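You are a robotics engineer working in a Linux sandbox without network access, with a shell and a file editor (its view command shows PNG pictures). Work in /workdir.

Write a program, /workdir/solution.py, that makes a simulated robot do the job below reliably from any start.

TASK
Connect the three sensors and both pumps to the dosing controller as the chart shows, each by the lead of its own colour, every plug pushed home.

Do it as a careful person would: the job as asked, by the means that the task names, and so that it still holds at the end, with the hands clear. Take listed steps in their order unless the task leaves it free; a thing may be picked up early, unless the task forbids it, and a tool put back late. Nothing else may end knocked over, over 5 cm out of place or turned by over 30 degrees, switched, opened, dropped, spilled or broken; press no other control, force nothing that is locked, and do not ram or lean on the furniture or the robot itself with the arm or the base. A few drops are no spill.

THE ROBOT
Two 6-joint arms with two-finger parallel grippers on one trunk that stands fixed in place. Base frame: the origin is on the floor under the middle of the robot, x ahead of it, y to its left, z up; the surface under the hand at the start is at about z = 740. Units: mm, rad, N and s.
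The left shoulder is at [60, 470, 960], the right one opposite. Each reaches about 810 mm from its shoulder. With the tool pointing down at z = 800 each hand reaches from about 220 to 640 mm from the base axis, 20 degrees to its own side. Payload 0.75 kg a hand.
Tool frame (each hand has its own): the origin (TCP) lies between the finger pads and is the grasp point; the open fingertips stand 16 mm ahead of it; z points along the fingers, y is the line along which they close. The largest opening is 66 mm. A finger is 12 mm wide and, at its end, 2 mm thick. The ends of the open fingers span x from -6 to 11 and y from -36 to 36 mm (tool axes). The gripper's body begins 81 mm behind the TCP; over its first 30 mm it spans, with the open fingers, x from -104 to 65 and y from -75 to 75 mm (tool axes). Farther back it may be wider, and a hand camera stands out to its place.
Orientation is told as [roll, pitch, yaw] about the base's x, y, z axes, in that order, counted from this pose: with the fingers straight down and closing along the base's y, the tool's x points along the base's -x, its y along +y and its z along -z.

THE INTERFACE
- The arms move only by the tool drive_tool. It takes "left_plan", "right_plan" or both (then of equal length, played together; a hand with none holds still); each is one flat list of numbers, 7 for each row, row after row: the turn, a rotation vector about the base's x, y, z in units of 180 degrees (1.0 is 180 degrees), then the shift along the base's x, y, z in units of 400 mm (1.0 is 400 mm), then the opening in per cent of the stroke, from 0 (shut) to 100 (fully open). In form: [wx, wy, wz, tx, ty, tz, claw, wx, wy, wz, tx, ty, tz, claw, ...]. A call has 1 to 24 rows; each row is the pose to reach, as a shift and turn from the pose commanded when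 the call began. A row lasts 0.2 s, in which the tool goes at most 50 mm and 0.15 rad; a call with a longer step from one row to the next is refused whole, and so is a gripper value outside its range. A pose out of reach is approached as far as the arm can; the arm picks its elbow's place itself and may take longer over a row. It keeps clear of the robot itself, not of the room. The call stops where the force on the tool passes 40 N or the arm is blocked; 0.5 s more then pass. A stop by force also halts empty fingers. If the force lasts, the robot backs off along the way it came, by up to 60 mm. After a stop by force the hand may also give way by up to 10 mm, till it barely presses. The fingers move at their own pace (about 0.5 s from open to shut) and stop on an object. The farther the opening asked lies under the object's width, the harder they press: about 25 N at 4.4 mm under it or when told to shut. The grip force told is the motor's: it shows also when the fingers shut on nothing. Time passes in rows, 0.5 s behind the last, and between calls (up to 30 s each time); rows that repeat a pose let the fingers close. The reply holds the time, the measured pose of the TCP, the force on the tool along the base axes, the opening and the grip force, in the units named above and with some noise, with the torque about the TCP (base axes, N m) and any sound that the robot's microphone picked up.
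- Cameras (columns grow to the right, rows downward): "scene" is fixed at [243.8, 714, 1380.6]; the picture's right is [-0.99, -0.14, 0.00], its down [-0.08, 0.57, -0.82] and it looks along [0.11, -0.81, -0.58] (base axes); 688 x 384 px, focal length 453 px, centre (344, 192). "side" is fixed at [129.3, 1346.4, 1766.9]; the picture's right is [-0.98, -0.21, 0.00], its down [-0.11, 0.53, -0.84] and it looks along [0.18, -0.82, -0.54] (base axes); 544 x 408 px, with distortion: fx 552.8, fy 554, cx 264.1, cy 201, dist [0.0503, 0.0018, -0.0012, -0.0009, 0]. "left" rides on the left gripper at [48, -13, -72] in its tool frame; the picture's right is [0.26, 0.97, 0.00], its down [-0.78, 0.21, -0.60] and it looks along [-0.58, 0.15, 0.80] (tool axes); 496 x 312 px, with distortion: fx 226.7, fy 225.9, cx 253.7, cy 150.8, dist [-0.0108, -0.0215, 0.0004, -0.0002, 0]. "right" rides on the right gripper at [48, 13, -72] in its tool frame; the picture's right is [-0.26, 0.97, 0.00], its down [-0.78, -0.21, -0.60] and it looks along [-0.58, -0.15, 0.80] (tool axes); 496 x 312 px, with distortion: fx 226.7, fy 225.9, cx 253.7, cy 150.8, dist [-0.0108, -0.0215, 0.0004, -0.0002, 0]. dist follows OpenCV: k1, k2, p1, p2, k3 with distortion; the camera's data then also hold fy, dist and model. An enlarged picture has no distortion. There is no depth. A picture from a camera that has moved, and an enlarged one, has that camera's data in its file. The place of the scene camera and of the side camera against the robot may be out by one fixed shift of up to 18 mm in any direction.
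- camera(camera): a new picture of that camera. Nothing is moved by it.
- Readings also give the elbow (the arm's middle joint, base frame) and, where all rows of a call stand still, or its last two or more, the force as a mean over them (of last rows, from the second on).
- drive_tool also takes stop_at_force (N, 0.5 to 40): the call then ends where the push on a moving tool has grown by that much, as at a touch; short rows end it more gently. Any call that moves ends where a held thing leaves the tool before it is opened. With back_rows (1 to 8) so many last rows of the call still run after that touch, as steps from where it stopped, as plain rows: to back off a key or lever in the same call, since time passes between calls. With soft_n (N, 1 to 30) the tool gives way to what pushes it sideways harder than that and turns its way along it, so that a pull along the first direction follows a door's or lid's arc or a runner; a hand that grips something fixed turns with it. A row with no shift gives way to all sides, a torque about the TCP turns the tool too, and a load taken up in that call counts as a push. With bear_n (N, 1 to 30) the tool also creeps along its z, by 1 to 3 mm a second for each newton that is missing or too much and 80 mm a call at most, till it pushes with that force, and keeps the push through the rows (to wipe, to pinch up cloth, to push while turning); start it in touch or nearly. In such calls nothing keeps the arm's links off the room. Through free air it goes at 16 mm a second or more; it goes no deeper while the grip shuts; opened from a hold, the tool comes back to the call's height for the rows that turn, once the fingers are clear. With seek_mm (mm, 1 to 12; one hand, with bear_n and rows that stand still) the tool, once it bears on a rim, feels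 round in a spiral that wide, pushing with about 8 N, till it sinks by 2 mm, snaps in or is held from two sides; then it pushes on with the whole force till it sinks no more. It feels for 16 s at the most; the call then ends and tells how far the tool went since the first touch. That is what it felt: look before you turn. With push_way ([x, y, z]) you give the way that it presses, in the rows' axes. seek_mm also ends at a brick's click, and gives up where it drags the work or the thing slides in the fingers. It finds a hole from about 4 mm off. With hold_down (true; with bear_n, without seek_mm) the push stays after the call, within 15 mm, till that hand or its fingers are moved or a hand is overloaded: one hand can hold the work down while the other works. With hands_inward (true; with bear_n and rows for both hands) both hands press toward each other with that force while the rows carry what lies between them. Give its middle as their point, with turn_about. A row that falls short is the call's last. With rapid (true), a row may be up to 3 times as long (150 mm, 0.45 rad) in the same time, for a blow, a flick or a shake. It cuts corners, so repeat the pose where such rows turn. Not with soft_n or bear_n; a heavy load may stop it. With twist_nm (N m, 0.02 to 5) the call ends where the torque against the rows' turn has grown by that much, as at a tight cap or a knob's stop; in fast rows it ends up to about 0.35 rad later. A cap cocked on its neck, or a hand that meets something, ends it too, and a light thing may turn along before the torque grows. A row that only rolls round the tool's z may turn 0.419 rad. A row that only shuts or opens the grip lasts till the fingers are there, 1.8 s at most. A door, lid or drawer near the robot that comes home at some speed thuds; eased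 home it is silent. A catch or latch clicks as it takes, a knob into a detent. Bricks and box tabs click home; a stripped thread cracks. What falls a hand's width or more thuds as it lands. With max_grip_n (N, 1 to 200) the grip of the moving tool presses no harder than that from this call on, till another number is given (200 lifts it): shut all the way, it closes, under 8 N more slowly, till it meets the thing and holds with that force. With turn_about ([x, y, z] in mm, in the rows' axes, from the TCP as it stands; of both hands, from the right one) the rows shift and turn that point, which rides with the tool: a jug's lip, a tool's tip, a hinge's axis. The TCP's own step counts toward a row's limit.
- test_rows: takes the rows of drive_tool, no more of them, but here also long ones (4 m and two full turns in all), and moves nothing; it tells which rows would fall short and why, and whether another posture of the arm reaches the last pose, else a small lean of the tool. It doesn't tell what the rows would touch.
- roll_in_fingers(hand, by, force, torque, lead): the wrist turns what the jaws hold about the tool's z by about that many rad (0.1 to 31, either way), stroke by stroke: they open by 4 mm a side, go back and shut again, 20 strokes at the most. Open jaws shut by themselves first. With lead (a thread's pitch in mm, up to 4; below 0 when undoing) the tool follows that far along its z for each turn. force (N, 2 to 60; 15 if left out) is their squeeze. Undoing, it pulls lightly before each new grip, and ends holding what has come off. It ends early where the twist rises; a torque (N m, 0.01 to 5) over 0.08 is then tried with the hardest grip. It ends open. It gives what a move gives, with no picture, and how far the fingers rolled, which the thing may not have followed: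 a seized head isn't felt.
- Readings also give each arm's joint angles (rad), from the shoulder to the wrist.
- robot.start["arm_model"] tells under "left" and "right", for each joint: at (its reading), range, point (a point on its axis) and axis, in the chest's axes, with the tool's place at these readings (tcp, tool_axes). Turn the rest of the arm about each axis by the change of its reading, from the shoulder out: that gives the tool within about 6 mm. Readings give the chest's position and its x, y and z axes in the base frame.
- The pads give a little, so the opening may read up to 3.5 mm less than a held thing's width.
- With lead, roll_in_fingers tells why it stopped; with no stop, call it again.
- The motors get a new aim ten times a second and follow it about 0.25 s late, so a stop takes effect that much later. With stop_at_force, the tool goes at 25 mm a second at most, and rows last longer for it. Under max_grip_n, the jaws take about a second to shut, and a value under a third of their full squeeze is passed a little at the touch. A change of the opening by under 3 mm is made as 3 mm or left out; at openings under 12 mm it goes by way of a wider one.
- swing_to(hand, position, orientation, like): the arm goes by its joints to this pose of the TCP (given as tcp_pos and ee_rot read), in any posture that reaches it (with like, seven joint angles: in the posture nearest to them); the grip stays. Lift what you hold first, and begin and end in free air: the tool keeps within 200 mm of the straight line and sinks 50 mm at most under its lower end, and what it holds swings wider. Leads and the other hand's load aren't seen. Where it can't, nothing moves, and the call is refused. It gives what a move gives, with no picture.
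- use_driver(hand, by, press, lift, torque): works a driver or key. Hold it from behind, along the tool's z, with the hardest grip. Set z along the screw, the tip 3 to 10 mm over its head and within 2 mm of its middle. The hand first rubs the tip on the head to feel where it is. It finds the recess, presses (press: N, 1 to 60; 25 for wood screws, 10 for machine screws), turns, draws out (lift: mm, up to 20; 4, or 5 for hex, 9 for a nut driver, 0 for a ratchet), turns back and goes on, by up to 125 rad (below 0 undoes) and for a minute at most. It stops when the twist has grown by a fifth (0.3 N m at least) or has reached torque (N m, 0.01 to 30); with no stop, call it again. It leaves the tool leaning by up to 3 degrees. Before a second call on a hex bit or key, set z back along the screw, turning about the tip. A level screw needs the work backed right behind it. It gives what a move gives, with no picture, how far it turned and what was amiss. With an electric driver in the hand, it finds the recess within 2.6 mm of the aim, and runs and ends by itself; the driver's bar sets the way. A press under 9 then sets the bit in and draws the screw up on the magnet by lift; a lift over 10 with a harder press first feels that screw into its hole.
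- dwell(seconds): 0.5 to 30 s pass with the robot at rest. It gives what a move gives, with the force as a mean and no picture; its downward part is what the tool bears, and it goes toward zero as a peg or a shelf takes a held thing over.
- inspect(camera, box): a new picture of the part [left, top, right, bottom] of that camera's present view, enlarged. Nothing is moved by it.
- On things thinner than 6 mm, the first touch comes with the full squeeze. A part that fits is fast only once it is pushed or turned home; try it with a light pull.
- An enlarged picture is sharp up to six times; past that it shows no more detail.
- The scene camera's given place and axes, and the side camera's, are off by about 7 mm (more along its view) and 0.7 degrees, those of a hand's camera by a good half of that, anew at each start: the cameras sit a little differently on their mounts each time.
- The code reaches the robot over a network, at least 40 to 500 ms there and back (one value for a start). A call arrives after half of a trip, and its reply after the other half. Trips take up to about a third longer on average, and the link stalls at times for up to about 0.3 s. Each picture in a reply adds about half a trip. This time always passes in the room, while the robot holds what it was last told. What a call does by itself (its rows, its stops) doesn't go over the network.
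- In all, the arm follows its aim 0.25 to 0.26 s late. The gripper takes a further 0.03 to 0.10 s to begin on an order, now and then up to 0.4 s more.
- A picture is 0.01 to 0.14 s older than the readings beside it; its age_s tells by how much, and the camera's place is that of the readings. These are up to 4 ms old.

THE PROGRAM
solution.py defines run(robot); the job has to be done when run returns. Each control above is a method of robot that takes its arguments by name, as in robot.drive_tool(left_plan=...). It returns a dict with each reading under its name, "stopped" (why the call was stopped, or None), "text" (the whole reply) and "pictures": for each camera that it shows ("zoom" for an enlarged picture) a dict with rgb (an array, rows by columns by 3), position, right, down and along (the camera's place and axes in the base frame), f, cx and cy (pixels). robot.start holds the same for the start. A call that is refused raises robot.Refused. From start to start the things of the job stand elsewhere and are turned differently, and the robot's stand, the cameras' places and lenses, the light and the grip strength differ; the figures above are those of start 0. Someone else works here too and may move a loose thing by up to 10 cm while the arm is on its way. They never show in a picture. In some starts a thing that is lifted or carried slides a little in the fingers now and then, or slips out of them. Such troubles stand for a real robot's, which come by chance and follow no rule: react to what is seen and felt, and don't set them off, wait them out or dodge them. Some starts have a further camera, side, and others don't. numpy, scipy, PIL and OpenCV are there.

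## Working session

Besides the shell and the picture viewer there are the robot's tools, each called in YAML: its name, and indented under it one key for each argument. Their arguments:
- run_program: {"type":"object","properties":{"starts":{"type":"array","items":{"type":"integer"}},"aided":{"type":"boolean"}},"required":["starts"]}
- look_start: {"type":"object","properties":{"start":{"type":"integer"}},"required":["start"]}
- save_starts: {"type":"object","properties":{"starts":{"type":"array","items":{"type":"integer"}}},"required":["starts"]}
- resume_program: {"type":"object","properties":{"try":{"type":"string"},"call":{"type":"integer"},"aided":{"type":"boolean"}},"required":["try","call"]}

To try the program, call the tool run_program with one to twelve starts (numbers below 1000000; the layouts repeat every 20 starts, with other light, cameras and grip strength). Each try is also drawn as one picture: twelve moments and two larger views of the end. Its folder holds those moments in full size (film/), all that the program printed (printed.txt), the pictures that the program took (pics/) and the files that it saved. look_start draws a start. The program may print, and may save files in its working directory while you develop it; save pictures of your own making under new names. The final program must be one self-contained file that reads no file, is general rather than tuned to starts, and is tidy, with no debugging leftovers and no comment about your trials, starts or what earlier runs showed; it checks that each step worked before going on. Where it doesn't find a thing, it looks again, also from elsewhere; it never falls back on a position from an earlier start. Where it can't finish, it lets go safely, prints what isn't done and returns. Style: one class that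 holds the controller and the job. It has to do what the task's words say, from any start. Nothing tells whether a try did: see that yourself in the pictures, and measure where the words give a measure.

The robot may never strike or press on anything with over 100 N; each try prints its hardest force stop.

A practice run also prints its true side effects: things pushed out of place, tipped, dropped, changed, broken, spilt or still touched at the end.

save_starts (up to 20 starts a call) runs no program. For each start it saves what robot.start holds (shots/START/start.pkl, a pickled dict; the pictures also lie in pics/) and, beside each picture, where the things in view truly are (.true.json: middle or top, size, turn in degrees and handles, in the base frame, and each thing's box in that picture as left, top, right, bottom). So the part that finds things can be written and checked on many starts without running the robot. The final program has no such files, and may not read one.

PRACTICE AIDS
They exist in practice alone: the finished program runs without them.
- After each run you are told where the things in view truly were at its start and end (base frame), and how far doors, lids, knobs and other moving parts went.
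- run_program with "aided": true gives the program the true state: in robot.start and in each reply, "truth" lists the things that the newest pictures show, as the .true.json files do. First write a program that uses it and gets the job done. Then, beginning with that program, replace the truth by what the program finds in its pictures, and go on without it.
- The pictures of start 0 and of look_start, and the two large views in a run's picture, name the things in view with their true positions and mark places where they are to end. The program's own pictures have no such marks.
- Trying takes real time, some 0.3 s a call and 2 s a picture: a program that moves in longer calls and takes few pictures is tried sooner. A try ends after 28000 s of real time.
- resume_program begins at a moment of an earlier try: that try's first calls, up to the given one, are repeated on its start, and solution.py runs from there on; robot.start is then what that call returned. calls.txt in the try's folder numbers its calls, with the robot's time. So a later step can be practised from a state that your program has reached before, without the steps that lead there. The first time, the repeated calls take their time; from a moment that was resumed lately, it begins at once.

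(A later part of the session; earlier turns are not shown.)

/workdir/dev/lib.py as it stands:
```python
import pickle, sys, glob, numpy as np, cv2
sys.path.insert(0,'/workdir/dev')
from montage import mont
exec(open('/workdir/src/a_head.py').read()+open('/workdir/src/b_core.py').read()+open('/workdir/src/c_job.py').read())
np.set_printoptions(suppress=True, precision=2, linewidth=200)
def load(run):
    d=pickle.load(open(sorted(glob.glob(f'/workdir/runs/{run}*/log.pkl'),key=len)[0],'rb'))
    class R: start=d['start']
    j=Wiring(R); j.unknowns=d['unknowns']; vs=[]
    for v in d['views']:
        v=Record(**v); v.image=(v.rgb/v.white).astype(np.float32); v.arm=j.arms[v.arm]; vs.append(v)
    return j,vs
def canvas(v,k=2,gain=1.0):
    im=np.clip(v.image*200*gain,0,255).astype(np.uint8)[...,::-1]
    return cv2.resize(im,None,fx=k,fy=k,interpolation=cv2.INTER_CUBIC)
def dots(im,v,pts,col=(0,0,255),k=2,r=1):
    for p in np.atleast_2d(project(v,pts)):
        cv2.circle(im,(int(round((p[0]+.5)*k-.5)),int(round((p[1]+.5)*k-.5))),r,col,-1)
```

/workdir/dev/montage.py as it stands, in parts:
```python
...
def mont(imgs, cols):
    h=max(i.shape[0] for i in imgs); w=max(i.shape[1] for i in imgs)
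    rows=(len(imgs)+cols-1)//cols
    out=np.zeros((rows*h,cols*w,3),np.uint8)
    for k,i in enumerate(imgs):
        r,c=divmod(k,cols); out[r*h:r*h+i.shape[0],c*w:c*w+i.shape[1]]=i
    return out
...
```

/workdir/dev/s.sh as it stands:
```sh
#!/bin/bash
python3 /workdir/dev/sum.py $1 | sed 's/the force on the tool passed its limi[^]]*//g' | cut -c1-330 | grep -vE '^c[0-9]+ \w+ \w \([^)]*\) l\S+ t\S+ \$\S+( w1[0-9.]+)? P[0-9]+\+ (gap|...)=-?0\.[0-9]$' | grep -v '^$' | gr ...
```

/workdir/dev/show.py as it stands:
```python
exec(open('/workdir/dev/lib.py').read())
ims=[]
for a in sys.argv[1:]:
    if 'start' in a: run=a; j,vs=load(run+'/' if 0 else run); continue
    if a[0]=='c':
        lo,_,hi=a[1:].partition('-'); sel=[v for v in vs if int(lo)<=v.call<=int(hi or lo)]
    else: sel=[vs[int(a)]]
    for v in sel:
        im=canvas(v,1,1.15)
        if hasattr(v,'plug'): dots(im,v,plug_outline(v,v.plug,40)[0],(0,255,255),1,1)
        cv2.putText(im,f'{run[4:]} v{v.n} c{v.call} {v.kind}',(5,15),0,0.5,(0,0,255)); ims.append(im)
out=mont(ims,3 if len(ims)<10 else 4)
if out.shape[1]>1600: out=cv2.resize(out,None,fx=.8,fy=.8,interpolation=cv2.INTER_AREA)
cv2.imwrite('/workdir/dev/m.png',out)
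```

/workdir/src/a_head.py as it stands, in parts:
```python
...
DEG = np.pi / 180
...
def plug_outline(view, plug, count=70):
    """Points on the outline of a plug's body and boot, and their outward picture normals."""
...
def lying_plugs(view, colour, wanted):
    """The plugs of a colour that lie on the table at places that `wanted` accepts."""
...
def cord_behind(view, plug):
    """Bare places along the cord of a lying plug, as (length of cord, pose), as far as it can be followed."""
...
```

run_program:
  starts: [41,43,52,53,54,55,56,57,58,59]

```text
start 41: the program ran to its end; ended at 931 s after 664 calls; force stops 6, the hardest at 40 N; side effects: none; picture: runs/032_start41/film.png
truly, at the start (base frame, mm): blue lead middle [354.0, 343.0, 743.0]; blue plug middle [305.0, 212.0, 747.0], turned -129.0 degrees; blue plug middle [344.0, 204.0, 747.0], turned -100.0 degrees; yellow lead middle [459.0, 349.0, 743.0]; yellow plug middle [392.0, 227.0, 747.0], turned -96.0 degrees; yellow plug middle [429.0, 213.0, 747.0], turned -82.0 degrees; green lead middle [561.0, 267.0, 779.0]; green plug middle [499.0, 163.0, 747.0], turned 172.0 degrees; green plug middle [532.0, 140.0, 747.0], turned 122.0 degrees; purple lead middle [350.0, -136.0, 744.0]; purple plug middle [368.0, -1.0, 747.0], turned 17.0 degrees; purple plug middle [407.0, -10.0, 747.0], turned -120.0 degrees; red lead middle [396.0, -31.0, 743.0]; red plug middle [420.0, 105.0, 747.0], turned 69.0 degrees; red plug middle [457.0, 90.0, 747.0], turned -105.0 degrees
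truly, at the end (base frame, mm): blue lead middle [444.0, 301.0, 762.0]; blue plug middle [568.0, 200.0, 785.0], turned -18.0 degrees; blue plug middle [568.0, 425.0, 785.0], turned 126.0 degrees; yellow lead middle [455.0, 247.0, 760.0]; yellow plug middle [568.0, 155.0, 785.0], turned -148.0 degrees; yellow plug middle [568.0, 362.0, 785.0], turned 123.0 degrees; green lead middle [444.0, 216.0, 760.0]; green plug middle [567.0, 110.0, 785.0], turned 92.0 degrees; green plug middle [568.0, 299.0, 785.0], turned 73.0 degrees; purple lead middle [438.0, -45.0, 762.0]; purple plug middle [565.0, 51.0, 785.0], turned -93.0 degrees; purple plug middle [566.0, -110.0, 785.0], turned 91.0 degrees; red lead middle [461.0, -86.0, 770.0]; red plug middle [565.0, -205.0, 784.0], turned 89.0 degrees; red plug middle [566.0, 0.0, 785.0], turned 89.0 degrees
connect: the plug has slipped out
check: the plug is not in its socket
connect: the plug has slipped out
connect: the plug is no longer where it was
connect: the plug is no longer where it was
tug: the cord can't be gripped
connect: the plug is no longer where it was
connect: the fingers hold 7.0 mm, not a plug
tug: the cord can't be gripped
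connect: stopped in row 2 (left hand): the force on the tool passed its limit at 40 N (the readings are from after the stop); the commanded pose is now the measured one
connect: the plug has slipped out
connect: stopped in row 2 (left hand): the force on the tool passed its limit at 40 N (the readings are from after the stop); the commanded pose is now the measured one
connect: stopped in row 2 (left hand): the force on the tool passed its limit at 40 N (the readings are from after the stop); the commanded pose is now the measured one
tug: the fingers missed the cord
all ten plugs are home

start 43: the program ran to its end; ended at 758 s after 470 calls; force stops 0; side effects: none; picture: runs/032_start43/film.png
truly, at the start (base frame, mm): blue lead middle [390.0, 69.0, 748.0]; blue plug middle [295.0, -31.0, 747.0], turned 53.0 degrees; blue plug middle [328.0, -54.0, 747.0], turned 42.0 degrees; yellow lead middle [306.0, 219.0, 743.0]; yellow plug middle [335.0, 83.0, 747.0], turned -52.0 degrees; yellow plug middle [372.0, 96.0, 747.0], turned -163.0 degrees; green lead middle [453.0, 158.0, 743.0]; green plug middle [452.0, 19.0, 747.0], turned 104.0 degrees; green plug middle [492.0, 24.0, 747.0], turned -78.0 degrees; purple lead middle [321.0, -290.0, 743.0]; purple plug middle [294.0, -155.0, 747.0], turned -29.0 degrees; purple plug middle [334.0, -153.0, 747.0], turned -21.0 degrees; red lead middle [390.0, -191.0, 743.0]; red plug middle [426.0, -56.0, 747.0], turned 67.0 degrees; red plug middle [458.0, -80.0, 747.0], turned 24.0 degrees
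truly, at the end (base frame, mm): blue lead middle [462.0, 167.0, 762.0]; blue plug middle [518.0, 50.0, 785.0], turned -90.0 degrees; blue plug middle [518.0, 275.0, 785.0], turned 67.0 degrees; yellow lead middle [397.0, 90.0, 763.0]; yellow plug middle [518.0, 5.0, 785.0], turned 90.0 degrees; yellow plug middle [518.0, 212.0, 785.0], turned 9.0 degrees; green lead middle [392.0, 67.0, 760.0]; green plug middle [518.0, -40.0, 785.0], turned -92.0 degrees; green plug middle [518.0, 149.0, 785.0], turned -100.0 degrees; purple lead middle [387.0, -181.0, 762.0]; purple plug middle [516.0, -100.0, 785.0], turned -149.0 degrees; purple plug middle [516.0, -260.0, 785.0], turned -119.0 degrees; red lead middle [395.0, -271.0, 760.0]; red plug middle [516.0, -150.0, 785.0], turned 43.0 degrees; red plug middle [516.0, -355.0, 785.0], turned -151.0 degrees
connect: the plug has slipped out
connect: the plug has slipped out
connect: the plug has slipped out
all ten plugs are home

start 52: the program ran to its end; ended at 627 s after 487 calls; force stops 0; side effects: none; picture: runs/032_start52/film.png
truly, at the start (base frame, mm): blue lead middle [311.0, 144.0, 743.0]; blue plug middle [266.0, 12.0, 747.0], turned -126.0 degrees; blue plug middle [305.0, 4.0, 747.0], turned -118.0 degrees; yellow lead middle [336.0, 255.0, 744.0]; yellow plug middle [350.0, 118.0, 747.0], turned -78.0 degrees; yellow plug middle [387.0, 125.0, 747.0], turned 7.0 degrees; green lead middle [388.0, 155.0, 744.0]; green plug middle [419.0, 20.0, 747.0], turned 33.0 degrees; green plug middle [457.0, 33.0, 747.0], turned 18.0 degrees; purple lead middle [315.0, -228.0, 743.0]; purple plug middle [318.0, -91.0, 747.0], turned 82.0 degrees; purple plug middle [357.0, -96.0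, 747.0], turned -102.0 degrees; red lead middle [360.0, -190.0, 743.0]; red plug middle [413.0, -64.0, 747.0], turned 9.0 degrees; red plug middle [447.0, -84.0, 747.0], turned -2.0 degrees
truly, at the end (base frame, mm): blue lead middle [404.0, 213.0, 759.0]; blue plug middle [518.0, 100.0, 785.0], turned 14.0 degrees; blue plug middle [518.0, 325.0, 785.0], turned 42.0 degrees; yellow lead middle [392.0, 158.0, 762.0]; yellow plug middle [518.0, 55.0, 785.0], turned 88.0 degrees; yellow plug middle [518.0, 262.0, 785.0], turned 92.0 degrees; green lead middle [395.0, 129.0, 760.0]; green plug middle [518.0, 10.0, 785.0], turned 90.0 degrees; green plug middle [518.0, 199.0, 785.0], turned -116.0 degrees; purple lead middle [395.0, -159.0, 760.0]; purple plug middle [516.0, -50.0, 785.0], turned 96.0 degrees; purple plug middle [516.0, -210.0, 785.0], turned -55.0 degrees; red lead middle [398.0, -199.0, 762.0]; red plug middle [516.0, -100.0, 785.0], turned -122.0 degrees; red plug middle [516.0, -305.0, 785.0], turned -99.0 degrees
connect: the plug has slipped out
connect: the plug has slipped out
connect: the plug has slipped out
connect: the plug has slipped out
all ten plugs are home

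start 53: the program ran to its end; ended at 778 s after 551 calls; force stops 0; side effects: none; picture: runs/032_start53/film.png
truly, at the start (base frame, mm): blue lead middle [217.0, 21.0, 744.0]; blue plug middle [185.0, -118.0, 747.0], turned 48.0 degrees; blue plug middle [225.0, -114.0, 747.0], turned -49.0 degrees; yellow lead middle [249.0, 47.0, 743.0]; yellow plug middle [302.0, -79.0, 747.0], turned -56.0 degrees; yellow plug middle [338.0, -63.0, 747.0], turned 90.0 degrees; green lead middle [442.0, 146.0, 743.0]; green plug middle [390.0, 23.0, 747.0], turned -128.0 degrees; green plug middle [426.0, 5.0, 747.0], turned 83.0 degrees; purple lead middle [355.0, -374.0, 744.0]; purple plug middle [292.0, -253.0, 747.0], turned -69.0 degrees; purple plug middle [328.0, -238.0, 747.0], turned 154.0 degrees; red lead middle [363.0, -259.0, 744.0]; red plug middle [398.0, -125.0, 747.0], turned -4.0 degrees; red plug middle [435.0, -142.0, 747.0], turned -108.0 degrees
truly, at the end (base frame, mm): blue lead middle [415.0, 63.0, 781.0]; blue plug middle [468.0, 0.0, 785.0], turned -90.0 degrees; blue plug middle [468.0, 225.0, 785.0], turned 79.0 degrees; yellow lead middle [410.0, 76.0, 772.0]; yellow plug middle [468.0, -45.0, 785.0], turned 109.0 degrees; yellow plug middle [468.0, 162.0, 785.0], turned 142.0 degrees; green lead middle [438.0, 24.0, 767.0]; green plug middle [468.0, -90.0, 785.0], turned 90.0 degrees; green plug middle [468.0, 99.0, 785.0], turned -90.0 degrees; purple lead middle [337.0, -235.0, 759.0]; purple plug middle [466.0, -150.0, 785.0], turned -149.0 degrees; purple plug middle [465.0, -310.0, 784.0], turned -75.0 degrees; red lead middle [345.0, -317.0, 761.0]; red plug middle [466.0, -200.0, 785.0], turned -131.0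 degrees; red plug middle [466.0, -405.0, 785.0], turned -91.0 degrees
connect: the plug has slipped out
connect: the fingers hold 0.0 mm, not a plug
connect: the plug has slipped out
connect: the plug has slipped out
connect: the plug has slipped out
all ten plugs are home

start 54: the program ran to its end; ended at 779 s after 564 calls; force stops 2, the hardest at 40 N; side effects: none; picture: runs/032_start54/film.png
truly, at the start (base frame, mm): blue lead middle [287.0, 157.0, 744.0]; blue plug middle [206.0, 39.0, 747.0], turned -39.0 degrees; blue plug middle [243.0, 27.0, 747.0], turned -118.0 degrees; yellow lead middle [293.0, 141.0, 744.0]; yellow plug middle [290.0, 2.0, 747.0], turned 86.0 degrees; yellow plug middle [330.0, 7.0, 747.0], turned -63.0 degrees; green lead middle [389.0, 97.0, 743.0]; green plug middle [381.0, -42.0, 747.0], turned -97.0 degrees; green plug middle [421.0, -39.0, 747.0], turned -79.0 degrees; purple lead middle [359.0, -263.0, 743.0]; purple plug middle [265.0, -164.0, 747.0], turned 146.0 degrees; purple plug middle [297.0, -140.0, 747.0], turned 75.0 degrees; red lead middle [323.0, -308.0, 744.0]; red plug middle [349.0, -175.0, 747.0], turned -109.0 degrees; red plug middle [387.0, -185.0, 747.0], turned -113.0 degrees
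truly, at the end (base frame, mm): blue lead middle [360.0, 164.0, 764.0]; blue plug middle [468.0, 50.0, 785.0], turned -53.0 degrees; blue plug middle [468.0, 275.0, 785.0], turned -87.0 degrees; yellow lead middle [350.0, 124.0, 759.0]; yellow plug middle [468.0, 5.0, 785.0], turned 93.0 degrees; yellow plug middle [468.0, 212.0, 785.0], turned 123.0 degrees; green lead middle [347.0, 80.0, 760.0]; green plug middle [468.0, -40.0, 785.0], turned -92.0 degrees; green plug middle [468.0, 149.0, 785.0], turned 60.0 degrees; purple lead middle [399.0, -252.0, 774.0]; purple plug middle [466.0, -100.0, 785.0], turned -109.0 degrees; purple plug middle [466.0, -260.0, 785.0], turned 36.0 degrees; red lead middle [345.0, -257.0, 776.0]; red plug middle [466.0, -150.0, 785.0], turned 13.0 degrees; red plug middle [466.0, -355.0, 785.0], turned -90.0 degrees
connect: the plug has slipped out
connect: the plug has slipped out
connect: the plug has slipped out
connect: the plug has slipped out
connect: stopped in row 9 (left hand): the force on the tool passed its limit at 40 N (the readings are from after the stop); the commanded pose is now the measured one
all ten plugs are home

start 55: the program ran to its end; ended at 617 s after 470 calls; force stops 2, the hardest at 40 N; side effects: none; picture: runs/032_start55/film.png
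truly, at the start (base frame, mm): blue lead middle [342.0, 59.0, 746.0]; blue plug middle [252.0, -43.0, 747.0], turned -131.0 degrees; blue plug middle [284.0, -66.0, 747.0], turned 62.0 degrees; yellow lead middle [298.0, 180.0, 743.0]; yellow plug middle [301.0, 41.0, 747.0], turned -166.0 degrees; yellow plug middle [341.0, 48.0, 747.0], turned -51.0 degrees; green lead middle [498.0, 176.0, 743.0]; green plug middle [447.0, 57.0, 747.0], turned -108.0 degrees; green plug middle [480.0, 35.0, 747.0], turned 88.0 degrees; purple lead middle [354.0, -258.0, 743.0]; purple plug middle [330.0, -123.0, 747.0], turned -31.0 degrees; purple plug middle [370.0, -122.0, 747.0], turned -22.0 degrees; red lead middle [415.0, -168.0, 743.0]; red plug middle [384.0, -32.0, 747.0], turned 94.0 degrees; red plug middle [424.0, -35.0, 747.0], turned 71.0 degrees
truly, at the end (base frame, mm): blue lead middle [435.0, 207.0, 767.0]; blue plug middle [518.0, 100.0, 785.0], turned 88.0 degrees; blue plug middle [518.0, 325.0, 785.0], turned 86.0 degrees; yellow lead middle [392.0, 159.0, 761.0]; yellow plug middle [518.0, 55.0, 785.0], turned 87.0 degrees; yellow plug middle [518.0, 262.0, 785.0], turned 115.0 degrees; green lead middle [394.0, 98.0, 761.0]; green plug middle [518.0, 10.0, 785.0], turned 90.0 degrees; green plug middle [518.0, 199.0, 785.0], turned 115.0 degrees; purple lead middle [405.0, -149.0, 764.0]; purple plug middle [516.0, -50.0, 785.0], turned 95.0 degrees; purple plug middle [515.0, -210.0, 784.0], turned -20.0 degrees; red lead middle [452.0, -238.0, 766.0]; red plug middle [516.0, -100.0, 785.0], turned 176.0 degrees; red plug middle [516.0, -305.0, 785.0], turned -92.0 degrees
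connect: the plug has slipped out
connect: the plug has slipped out
connect: the plug has slipped out
all ten plugs are home

start 56: the program ran to its end; ended at 621 s after 493 calls; force stops 0; side effects: none; picture: runs/032_start56/film.png
truly, at the start (base frame, mm): blue lead middle [294.0, 245.0, 743.0]; blue plug middle [204.0, 138.0, 747.0], turned -148.0 degrees; blue plug middle [238.0, 117.0, 747.0], turned -119.0 degrees; yellow lead middle [369.0, 136.0, 743.0]; yellow plug middle [356.0, -2.0, 747.0], turned 101.0 degrees; yellow plug middle [396.0, 1.0, 747.0], turned 92.0 degrees; green lead middle [411.0, 275.0, 743.0]; green plug middle [383.0, 144.0, 747.0], turned 82.0 degrees; green plug middle [422.0, 133.0, 747.0], turned 93.0 degrees; purple lead middle [235.0, -115.0, 743.0]; purple plug middle [256.0, 21.0, 747.0], turned -50.0 degrees; purple plug middle [294.0, 9.0, 747.0], turned -41.0 degrees; red lead middle [367.0, -286.0, 743.0]; red plug middle [407.0, -155.0, 747.0], turned -118.0 degrees; red plug middle [443.0, -172.0, 747.0], turned -125.0 degrees
truly, at the end (base frame, mm): blue lead middle [346.0, 211.0, 763.0]; blue plug middle [468.0, 100.0, 785.0], turned -50.0 degrees; blue plug middle [468.0, 325.0, 785.0], turned -88.0 degrees; yellow lead middle [346.0, 164.0, 759.0]; yellow plug middle [468.0, 55.0, 785.0], turned 91.0 degrees; yellow plug middle [468.0, 262.0, 785.0], turned -80.0 degrees; green lead middle [345.0, 126.0, 759.0]; green plug middle [468.0, 10.0, 785.0], turned -90.0 degrees; green plug middle [468.0, 199.0, 785.0], turned -99.0 degrees; purple lead middle [342.0, -157.0, 763.0]; purple plug middle [466.0, -50.0, 785.0], turned 97.0 degrees; purple plug middle [466.0,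 -210.0, 785.0], turned 163.0 degrees; red lead middle [343.0, -190.0, 763.0]; red plug middle [465.0, -100.0, 786.0], turned 174.0 degrees; red plug middle [466.0, -305.0, 786.0], turned 172.0 degrees
connect: the plug has slipped out
connect: the plug has slipped out
connect: the plug has slipped out
connect: the plug has slipped out
all ten plugs are home

start 57: the program ran to its end; ended at 1633 s after 974 calls; force stops 1, the hardest at 40 N; side effects: none; picture: runs/032_start57/film.png
truly, at the start (base frame, mm): blue lead middle [236.0, 158.0, 743.0]; blue plug middle [204.0, 23.0, 747.0], turned -122.0 degrees; blue plug middle [244.0, 19.0, 747.0], turned -93.0 degrees; yellow lead middle [401.0, 144.0, 744.0]; yellow plug middle [295.0, 49.0, 747.0], turned 99.0 degrees; yellow plug middle [329.0, 29.0, 747.0], turned -166.0 degrees; green lead middle [423.0, 183.0, 744.0]; green plug middle [400.0, 44.0, 747.0], turned -87.0 degrees; green plug middle [442.0, 45.0, 747.0], turned 123.0 degrees; purple lead middle [359.0, -301.0, 743.0]; purple plug middle [296.0, -179.0, 747.0], turned -14.0 degrees; purple plug middle [334.0, -166.0, 747.0], turned -5.0 degrees; red lead middle [460.0, -173.0, 780.0]; red plug middle [393.0, -74.0, 747.0], turned 17.0 degrees; red plug middle [426.0, -52.0, 747.0], turned 63.0 degrees
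truly, at the end (base frame, mm): blue lead middle [343.0, 212.0, 763.0]; blue plug middle [468.0, 100.0, 785.0], turned -92.0 degrees; blue plug middle [468.0, 325.0, 785.0], turned -97.0 degrees; yellow lead middle [359.0, 159.0, 762.0]; yellow plug middle [468.0, 55.0, 785.0], turned -80.0 degrees; yellow plug middle [468.0, 262.0, 785.0], turned -96.0 degrees; green lead middle [381.0, 132.0, 761.0]; green plug middle [468.0, 10.0, 785.0], turned 92.0 degrees; green plug middle [468.0, 199.0, 785.0], turned 103.0 degrees; purple lead middle [349.0, -148.0, 749.0]; purple plug middle [457.0, -37.0, 760.0], turned -106.0 degrees; purple plug middle [465.0, -210.0, 786.0], turned -161.0 degrees; red lead middle [374.0, -162.0, 761.0]; red plug middle [466.0, -100.0, 785.0], turned -56.0 degrees; red plug middle [448.0, -54.0, 747.0], turned 113.0 degrees
connect: the plug has slipped out
connect: the plug has slipped out
connect: the plug can't be made out between the fingers
tug: stopped in row 8 (left hand): the force on the tool passed its limit at 40 N (the readings are from after the stop); the commanded pose is now the measured one
connect: the plug has slipped out
tug: the fingers missed the cord
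tug: the fingers missed the cord
tug: the fingers missed the cord
tug: the fingers missed the cord
tug: the fingers missed the cord
tug: the fingers missed the cord
tug: the fingers missed the cord
tug: the fingers missed the cord
tug: the fingers missed the cord
tug: the fingers missed the cord
tug: the fingers missed the cord
tug: the fingers missed the cord
tug: the fingers missed the cord
tug: the fingers missed the cord
tug: the fingers missed the cord
tug: the fingers missed the cord
tug: the fingers missed the cord
tug: the fingers missed the cord
tug: the fingers missed the cord
tug: the fingers missed the cord
tug: the fingers missed the cord
tug: the fingers missed the cord
connect: the plug is no longer where it was
connect: the fingers hold 3.4 mm, not a plug
tug: the fingers missed the cord
tug: the fingers missed the cord
tug: the fingers missed the cord
tug: the fingers missed the cord
not done: the red lead is not home in the ACID pump
not done: the purple lead is not home in the controller

start 58: the program ran to its end; ended at 689 s after 517 calls; force stops 1, the hardest at 40 N; side effects: none; picture: runs/032_start58/film.png
truly, at the start (base frame, mm): blue lead middle [372.0, 262.0, 744.0]; blue plug middle [294.0, 147.0, 747.0], turned -151.0 degrees; blue plug middle [330.0, 129.0, 747.0], turned -112.0 degrees; yellow lead middle [312.0, 145.0, 745.0]; yellow plug middle [303.0, 7.0, 747.0], turned 103.0 degrees; yellow plug middle [343.0, 12.0, 747.0], turned 86.0 degrees; green lead middle [407.0, 140.0, 743.0]; green plug middle [413.0, 0.0, 747.0], turned -5.0 degrees; green plug middle [452.0, 8.0, 747.0], turned -91.0 degrees; purple lead middle [278.0, -309.0, 743.0]; purple plug middle [317.0, -177.0, 747.0],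 turned -57.0 degrees; purple plug middle [353.0, -194.0, 747.0], turned -48.0 degrees; red lead middle [508.0, -331.0, 743.0]; red plug middle [467.0, -212.0, 747.0], turned 160.0 degrees; red plug middle [502.0, -191.0, 747.0], turned 97.0 degrees
truly, at the end (base frame, mm): blue lead middle [400.0, 160.0, 765.0]; blue plug middle [518.0, 50.0, 785.0], turned 85.0 degrees; blue plug middle [518.0, 275.0, 785.0], turned 24.0 degrees; yellow lead middle [391.0, 119.0, 763.0]; yellow plug middle [518.0, 5.0, 785.0], turned 89.0 degrees; yellow plug middle [518.0, 212.0, 785.0], turned -178.0 degrees; green lead middle [391.0, 64.0, 761.0]; green plug middle [518.0, -40.0, 785.0], turned -90.0 degrees; green plug middle [518.0, 149.0, 785.0], turned -109.0 degrees; purple lead middle [387.0, -184.0, 762.0]; purple plug middle [516.0, -100.0, 785.0], turned 98.0 degrees; purple plug middle [515.0, -261.0, 785.0], turned -35.0 degrees; red lead middle [470.0, -255.0, 772.0]; red plug middle [516.0, -150.0, 785.0], turned -162.0 degrees; red plug middle [515.0, -356.0, 786.0], turned -90.0 degrees
connect: the plug has slipped out
connect: the plug has slipped out
connect: the plug has slipped out
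connect: stopped in row 3 (left hand): the force on the tool passed its limit at 40 N (the readings are from after the stop); the commanded pose is now the measured one
all ten plugs are home

start 59: the program ran to its end; ended at 908 s after 597 calls; force stops 0; side effects: none; picture: runs/032_start59/film.png
truly, at the start (base frame, mm): blue lead middle [303.0, 308.0, 743.0]; blue plug middle [282.0, 170.0, 747.0], turned -117.0 degrees; blue plug middle [322.0, 170.0, 747.0], turned -88.0 degrees; yellow lead middle [405.0, 217.0, 743.0]; yellow plug middle [355.0, 96.0, 747.0], turned -82.0 degrees; yellow plug middle [389.0, 76.0, 747.0], turned 74.0 degrees; green lead middle [458.0, 312.0, 743.0]; green plug middle [438.0, 174.0, 747.0], turned -102.0 degrees; green plug middle [478.0, 174.0, 747.0], turned -83.0 degrees; purple lead middle [416.0, -8.0, 743.0]; purple plug middle [459.0, 96.0, 747.0], turned 25.0 degrees; purple plug middle [499.0, 98.0, 747.0], turned 17.0 degrees; red lead middle [497.0, -107.0, 743.0]; red plug middle [460.0, 25.0, 747.0], turned 168.0 degrees; red plug middle [500.0, 31.0, 747.0], turned -134.0 degrees
truly, at the end (base frame, mm): blue lead middle [400.0, 274.0, 764.0]; blue plug middle [518.0, 150.0, 785.0], turned -61.0 degrees; blue plug middle [518.0, 374.0, 785.0], turned 105.0 degrees; yellow lead middle [451.0, 207.0, 773.0]; yellow plug middle [518.0, 312.0, 785.0], turned 90.0 degrees; yellow plug middle [518.0, 105.0, 785.0], turned -81.0 degrees; green lead middle [480.0, 244.0, 781.0]; green plug middle [518.0, 61.0, 785.0], turned 90.0 degrees; green plug middle [518.0, 249.0, 785.0], turned 169.0 degrees; purple lead middle [403.0, -44.0, 765.0]; purple plug middle [516.0, 0.0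, 785.0], turned 90.0 degrees; purple plug middle [516.0, -160.0, 785.0], turned -101.0 degrees; red lead middle [427.0, -162.0, 770.0]; red plug middle [516.0, -50.0, 785.0], turned 88.0 degrees; red plug middle [515.0, -255.0, 786.0], turned -171.0 degrees
connect: the plug has slipped out
connect: the plug has slipped out
connect: the plug has slipped out
connect: the plug has slipped out
all ten plugs are home
```

```bash
cd /workdir && dev/s.sh 032 > /tmp/s32.txt; sed -n '/start57/,/END/p' /tmp/s32.txt | cut -c1-250 | awk 'NR<16 || NR>30'; python3 dev/pstat.py 032 | head -10
```

```text
===== 032_start57
c39 rec r (394,-77 h123 c0.0) l-16 t22 $2.4 [[FAULT lift c49]] [XX c57 t98.1 measure_held: the plug has slipped out] gap=inf
c64 grc l (403,44 h-88 c0.0) l8 t22 $1.7 P4- [SHED c88] P9+ gap=0.0
c112 grd l (450,41 h-79 c0.0) l24 t17 $4.8 [[FAULT front c130]] [XX c133 t226.0 press: the plug has slipped out] gap=inf
c139 grd l (463,176 h-22 c0.0) l8 t27 $1.7 P5- [SHED c163] P8+ gap=0.6
c223 yec l (311,73 h-118 c0.0) l0 t22 $0.9 [[FAULT push c247]] P5- [SHED c253] [XX c261 t450.6 measure_held: the plug can't be made out between the fingers] [LAY c262 yec]
c269 yec l (411,68 h-1 c0.0) l0 t32 $1.6
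c335 rec r (389,-77 h132 c0.0) l-8 t17 $3.8 [[FAULT slide c346]] P7+ gap=-0.4
c369 yec l (413,68 h-4 c0.3) l0 t32 $2.9
c404 yec l (413,68 h-3 c0.2) l0 t32 $2.9 [TUG c404 ye(413,68,746 h-3 q0.75 c0.2*)] [tug left [382.1  99.2 755. ] to [292.1 129.2 755. ] length 56] [!40N] [XX c415 t718.1 move: stopped in row 8 (left hand): ]
c419 blc l (210,33 h-91 c0.0) l-16 t22 $4.0 [[FAULT carry c432]] [XX c439 t756.2 measure_held: the plug has slipped out] gap=inf
c480 yec l (408,56 h12 c0.3) l0 t32 $2.7
c515 red N (439,-55 h76 c0.0) None [TUG c515 re(439,-55,747 h76 q1.00 c0.0*)] [tug right [ 391.9 -181.7  755. ] to [ 271.9 -181.7  755. ] length 136] [XX c524 t890.6 tug: the fingers missed the cord]
c528 red N (439,-55 h76 c0.0) None [TUG c528 re(439,-55,748 h76 q1.00 c0.0*)] [tug right [ 391.6 -181.7  755. ] to [ 271.6 -181.7  755. ] length 136] [XX c536 t911.0 tug: the fingers missed the cord]
c540 red N (439,-55 h76 c0.0) None [TUG c540 re(439,-55,748 h76 q1.00 c0.0*)] [tug right [ 391.5 -181.6  755. ] to [ 271.5 -181.6  755. ] length 136] [XX c548 t931.5 tug: the fingers missed the cord]
c736 red N (439,-55 h76 c0.0) None [TUG c736 re(439,-55,748 h76 q1.00 c0.0*)] [tug right [ 397.5 -184.4  755. ] to [ 277.5 -184.4  755. ] length 136] [XX c744 t1260.9 tug: the fingers missed the cord]
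c748 red N (439,-55 h76 c0.0) None [TUG c748 re(439,-55,747 h76 q1.00 c0.0*)] [tug right [ 397.8 -183.9  755. ] to [ 277.8 -183.9  755. ] length 136] [XX c756 t1281.2 tug: the fingers missed the cord]
c760 red N (439,-55 h76 c0.0) None [TUG c760 re(439,-55,748 h76 q1.00 c0.0*)] [tug right [ 388.4 -197.3  755. ] to [ 268.4 -197.3  755. ] length 152] [XX c768 t1301.0 tug: the fingers missed the cord]
c772 red N (439,-55 h76 c0.0) None [TUG c772 re(439,-55,747 h76 q1.00 c0.0*)] [tug right [ 405.2 -170.   756.4] to [ 285.2 -170.   756.4] length 120] [XX c781 t1322.8 tug: the fingers missed the cord]
c785 red l (439,-55 h77 c0.0) l-32 t-12 $23.3 [XX c788 t1338.1 close_look: the plug is no longer where it was]
c793 red r (439,-54 h76 c0.0) l-24 t-12 $20.8 [XX c802 t1369.3 pick: the fingers hold 3.4 mm, not a plug] [! c804 t1374.3 ['heard: pop']]
c806 red N (452,-58 h73 c0.0) None [TUG c806 re(452,-58,746 h73 q0.86 c0.0*)] [tug right [ 390.9 -196.2  755. ] to [ 240.9 -136.2  755. ] length 152] [XX c815 t1390.7 tug: the fingers missed the cord]
c819 red N (452,-58 h72 c0.0) None [TUG c819 re(452,-58,746 h72 q0.87 c0.0*)] [tug right [ 402.5 -184.1  756.4] to [ 282.5 -184.1  756.4] length 136] [XX c828 t1412.2 tug: the fingers missed the cord]
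c832 red N (452,-58 h73 c0.0) None [TUG c832 re(452,-58,746 h73 q0.91 c0.0*)] [tug right [ 402.2 -183.7  756.4] to [ 282.2 -183.7  756.4] length 136] [XX c840 t1432.2 tug: the fingers missed the cord]
c844 red N (452,-58 h73 c0.0) None [TUG c844 re(452,-58,746 h73 q0.95 c0.0*)] [tug right [ 401.7 -183.4  756.4] to [ 281.7 -183.4  756.4] length 136] [XX c852 t1451.8 tug: the fingers missed the cord]
CHECK c854 t1456.2 red=inf pud=-0.5 rec=-0.2 puc=inf grc=1.4 [AGAIN c864 grc 1.4] grc=-0.2 yec=-0.3 blc=-0.3 grd=-0.2 yed=-0.2 bld=0.0
CHECK c890 t1510.9 bld=0.1 yed=-0.2 grd=-0.0 blc=-0.3 yec=-0.4 grc=-0.2 puc=inf rec=-0.3 pud=-0.6 red=inf
CHECK c911 t1540.2 red=inf pud=-0.4 rec=-0.2 puc=inf grc=-0.3 yec=-0.2 blc=-0.2 grd=-0.1 yed=-0.1 bld=0.0
CHECK c932 t1570.0 bld=0.0 yed=-0.2 grd=-0.1 blc=-0.4 yec=-0.2 grc=-0.2 puc=inf rec=-0.3 pud=-0.3 red=inf
CHECK c953 t1599.6 red=inf pud=-0.6 rec=-0.3 puc=inf grc=-0.3 yec=-0.3 blc=-0.3 grd=-0.2 yed=-0.1 bld=0.1
END plugged 8 setbacks {'red': 42.0, 'green': 1, 'yellow': 2.5, 'blue': 1} calls 975 t 1633.3 wall 2671 cpu 94
bld 10 f 16.6 25.0 F 23.4 29.5 before 11.5 end 14.9 0.5 y 0.2 0.3 z -0.6 0.6 stops 0.0 n 5.8
yed 10 f 18.2 25.0 F 25.0 27.6 before 11.3 end 15.1 0.7 y 0.3 0.4 z -0.5 0.3 stops 0.0 n 5.7
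grd 10 f 17.4 21.0 F 20.9 31.5 before 11.1 end 14.9 1.0 y 0.0 0.5 z -0.7 1.0 stops 0.0 n 6.0
blc 11 f 20.3 29.0 F 24.1 29.5 before 11.0 end 15.0 0.6 y -0.0 0.3 z -0.4 0.6 stops 0.0 n 6.1
yec 10 f 20.2 25.0 F 20.7 25.8 before 11.5 end 15.4 0.7 y 0.0 0.3 z -0.8 0.8 stops 1.0 n 6.8
grc 10 f 19.0 29.0 F 22.8 29.2 before 11.8 end 15.1 0.5 y 0.2 0.4 z -0.7 0.6 stops 0.0 n 6.6
puc 10 f 19.4 25.0 F 25.1 30.5 before 7.3 end 11.2 0.4 y 0.2 0.3 z -0.4 0.4 stops 2.0 n 5.0
rec 10 f 16.2 21.0 F 21.7 26.7 before 8.0 end 10.4 2.5 y 0.1 0.4 z -0.8 0.4 stops 1.0 n 4.7
pud 10 f 17.0 21.0 F 23.5 28.1 before 7.5 end 10.2 3.0 y 0.2 0.3 z -0.7 0.8 stops 1.0 n 4.7
red 9 f 17.0 21.0 F 23.0 32.4 before 7.8 end 10.4 3.7 y -0.1 0.4 z -0.6 0.4 stops 1.0 n 4.6
```

```bash
cd /workdir && python3 dev/show.py 032_start57 c515-540 && sed -n '/PLAN c515/,/PLAN c528/p' runs/032_start57/dbg.txt | cut -c1-170; sed -n '/PLAN c269/,/PLAN/p' runs/032_start57/dbg.txt | cut -c1-170 | head -12
```

```text
PLAN c515 t876.6 red None re(439,-55,747 h76 q1.00 c0.0*) None
 TUG c515 re(439,-55,747 h76 q1.00 c0.0*)
    move right c516 t879.1 to [ 404.4 -158.9  930.5] err [-3.1 -0.9 -8.2] [-1.2  0.9  0. ] F [11.1, 12.3, -1.0] 
  table v122 re(439,-55,747 h76 q1.00 c0.0*)
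  tug right [ 391.9 -181.7  755. ] to [ 271.9 -181.7  755. ] length 136
    move right c518 t882.0 to [ 391.9 -181.7  803. ] err [0.6 0.6 8.4] [ 0.6 -0.6  0.5] F [5.4, 5.0, 1.1] 
    move right c519 t883.2 to [ 391.9 -181.7  785. ] err [0.2 0.1 3.6] [ 0.5 -0.3  0.3] F [1.9, 2.6, 4.4] 
    move right c520 t884.6 to [ 391.9 -181.7  771. ] err [2.2 1.7 1.9] [-0.  -0.4 -0. ] F [-7.7, -7.0, 2.6] 
    move right c521 t885.9 to [ 391.9 -181.7  771. ] err [-0.2 -0.1 -0.9] [ 0.2 -0.   0.1] F [3.8, 4.8, 2.4] 
    move right c522 t887.3 to [ 391.9 -181.7  762. ] err [ 0.  -0.1  0.5] [ 0.2 -0.1  0.2] F [-7.1, -7.3, 3.5] 
    move right c523 t888.9 to [ 391.9 -181.7  755. ] err [-0.1 -0.7  1.2] [ 0.1 -0.1  0.1] F [-4.6, -5.2, 5.2] 
  jaws 0 -> 0.0 29.0
XX c524 t890.6 tug: the fingers missed the cord
  jaws 30 -> 30.0 0.1
    move right c526 t895.4 to [ 385.5 -181.5  811.4] err [ 0.6 -0.4 -0.3] [-0.2  0.3 -0.4] F [6.3, 4.7, -6.7] via
    move right c527 t897.6 to [425.4 -89.  878.2] err [ 0.7 -0.2 -5.3] [-0.6  0.7 -0.8] F [-11.2, -12.5, -1.2] 
  table v123 re(439,-55,748 h76 q1.00 c0.0*)
PLAN c528 t897.6 red None re(439,-55,748 h76 q1.00 c0.0*) None
PLAN c269 t468.1 yec left ye(411,68,746 h-1 q0.99 c0.0*) lean 0 tilt 32 cost 1.6
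    move left c270 t472.8 to [405.5  68.2 805.9] err [-1.   3.7 -1.4] [-0.   0.8 -0.1] F [2.2, -3.9, 4.1] 
  close v66 ye(412,67,754 h5 q0.99 c1.3*) 3 21
    move left c272 t478.2 to [ 250.  380. 1000.] err [ 1.3 -1.4 13.7] [-1.2 -0.8  0.3] F [8.4, -4.6, 3.4] 
    move right c273 t481.7 to [ 331.8 -172.5  881.7] err [-3.5  4.  -7.3] [-0.5  1.1  0.2] F [-6.3, -9.5, 0.7] 
  table v67 bl(207,24,745 h-97 q1.00 c0.0) bl(247,22,746 h-94 q0.87 c0.0) ye(412,67,754 h5 q0.99 c1.3*) pu(337,-168,745 h108 q0.99 c0.0*) pu(298,-181,744 h109 q0.96 c0.0*
PLAN c274 t481.7 pud right pu(337,-168,745 h108 q0.99 c0.0*) lean 0 tilt 22 cost 0.8
```

View /workdir/dev/m.png

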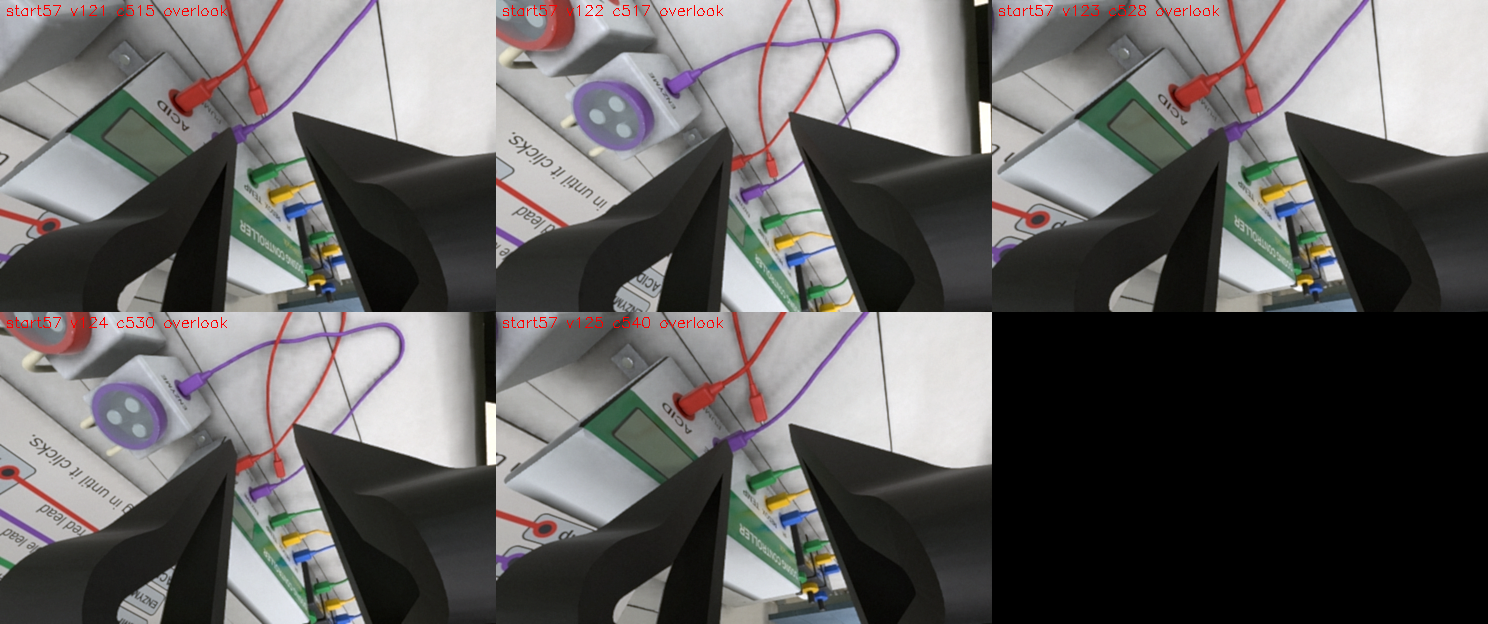

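```bash
cd /workdir && cat > dev/t9.py <<'EOF'
exec(open('/workdir/dev/lib.py').read())
j,vs=load('032_start57')
ims=[]
for n in (122,124):
    v=vs[n]
    p=lying_plugs(v,'red',lambda pl: np.linalg.norm(pl-[439,-55,747])<25)[0]
    im=canvas(v,2); tr=cord_behind(v,p); dots(im,v,np.array([t[1][:3,3] for t in tr]),(0,255,255),2,3); ims.append(im[:400,200:])
v=vs[66]; im=canvas(v,2); dots(im,v,plug_outline(v,v.plug,40)[0],(255,0,255),2,2); ims.append(im[100:500,100:892])
v=vs[65]; im=canvas(v,2); ims.append(im[:400,100:892])
print(-np.arcsin(vs[66].plug[2,0])/DEG)
cv2.imwrite('dev/m.png',mont(ims,2))
EOF
python3 dev/t9.py
```

```text
30.154465711370253
```

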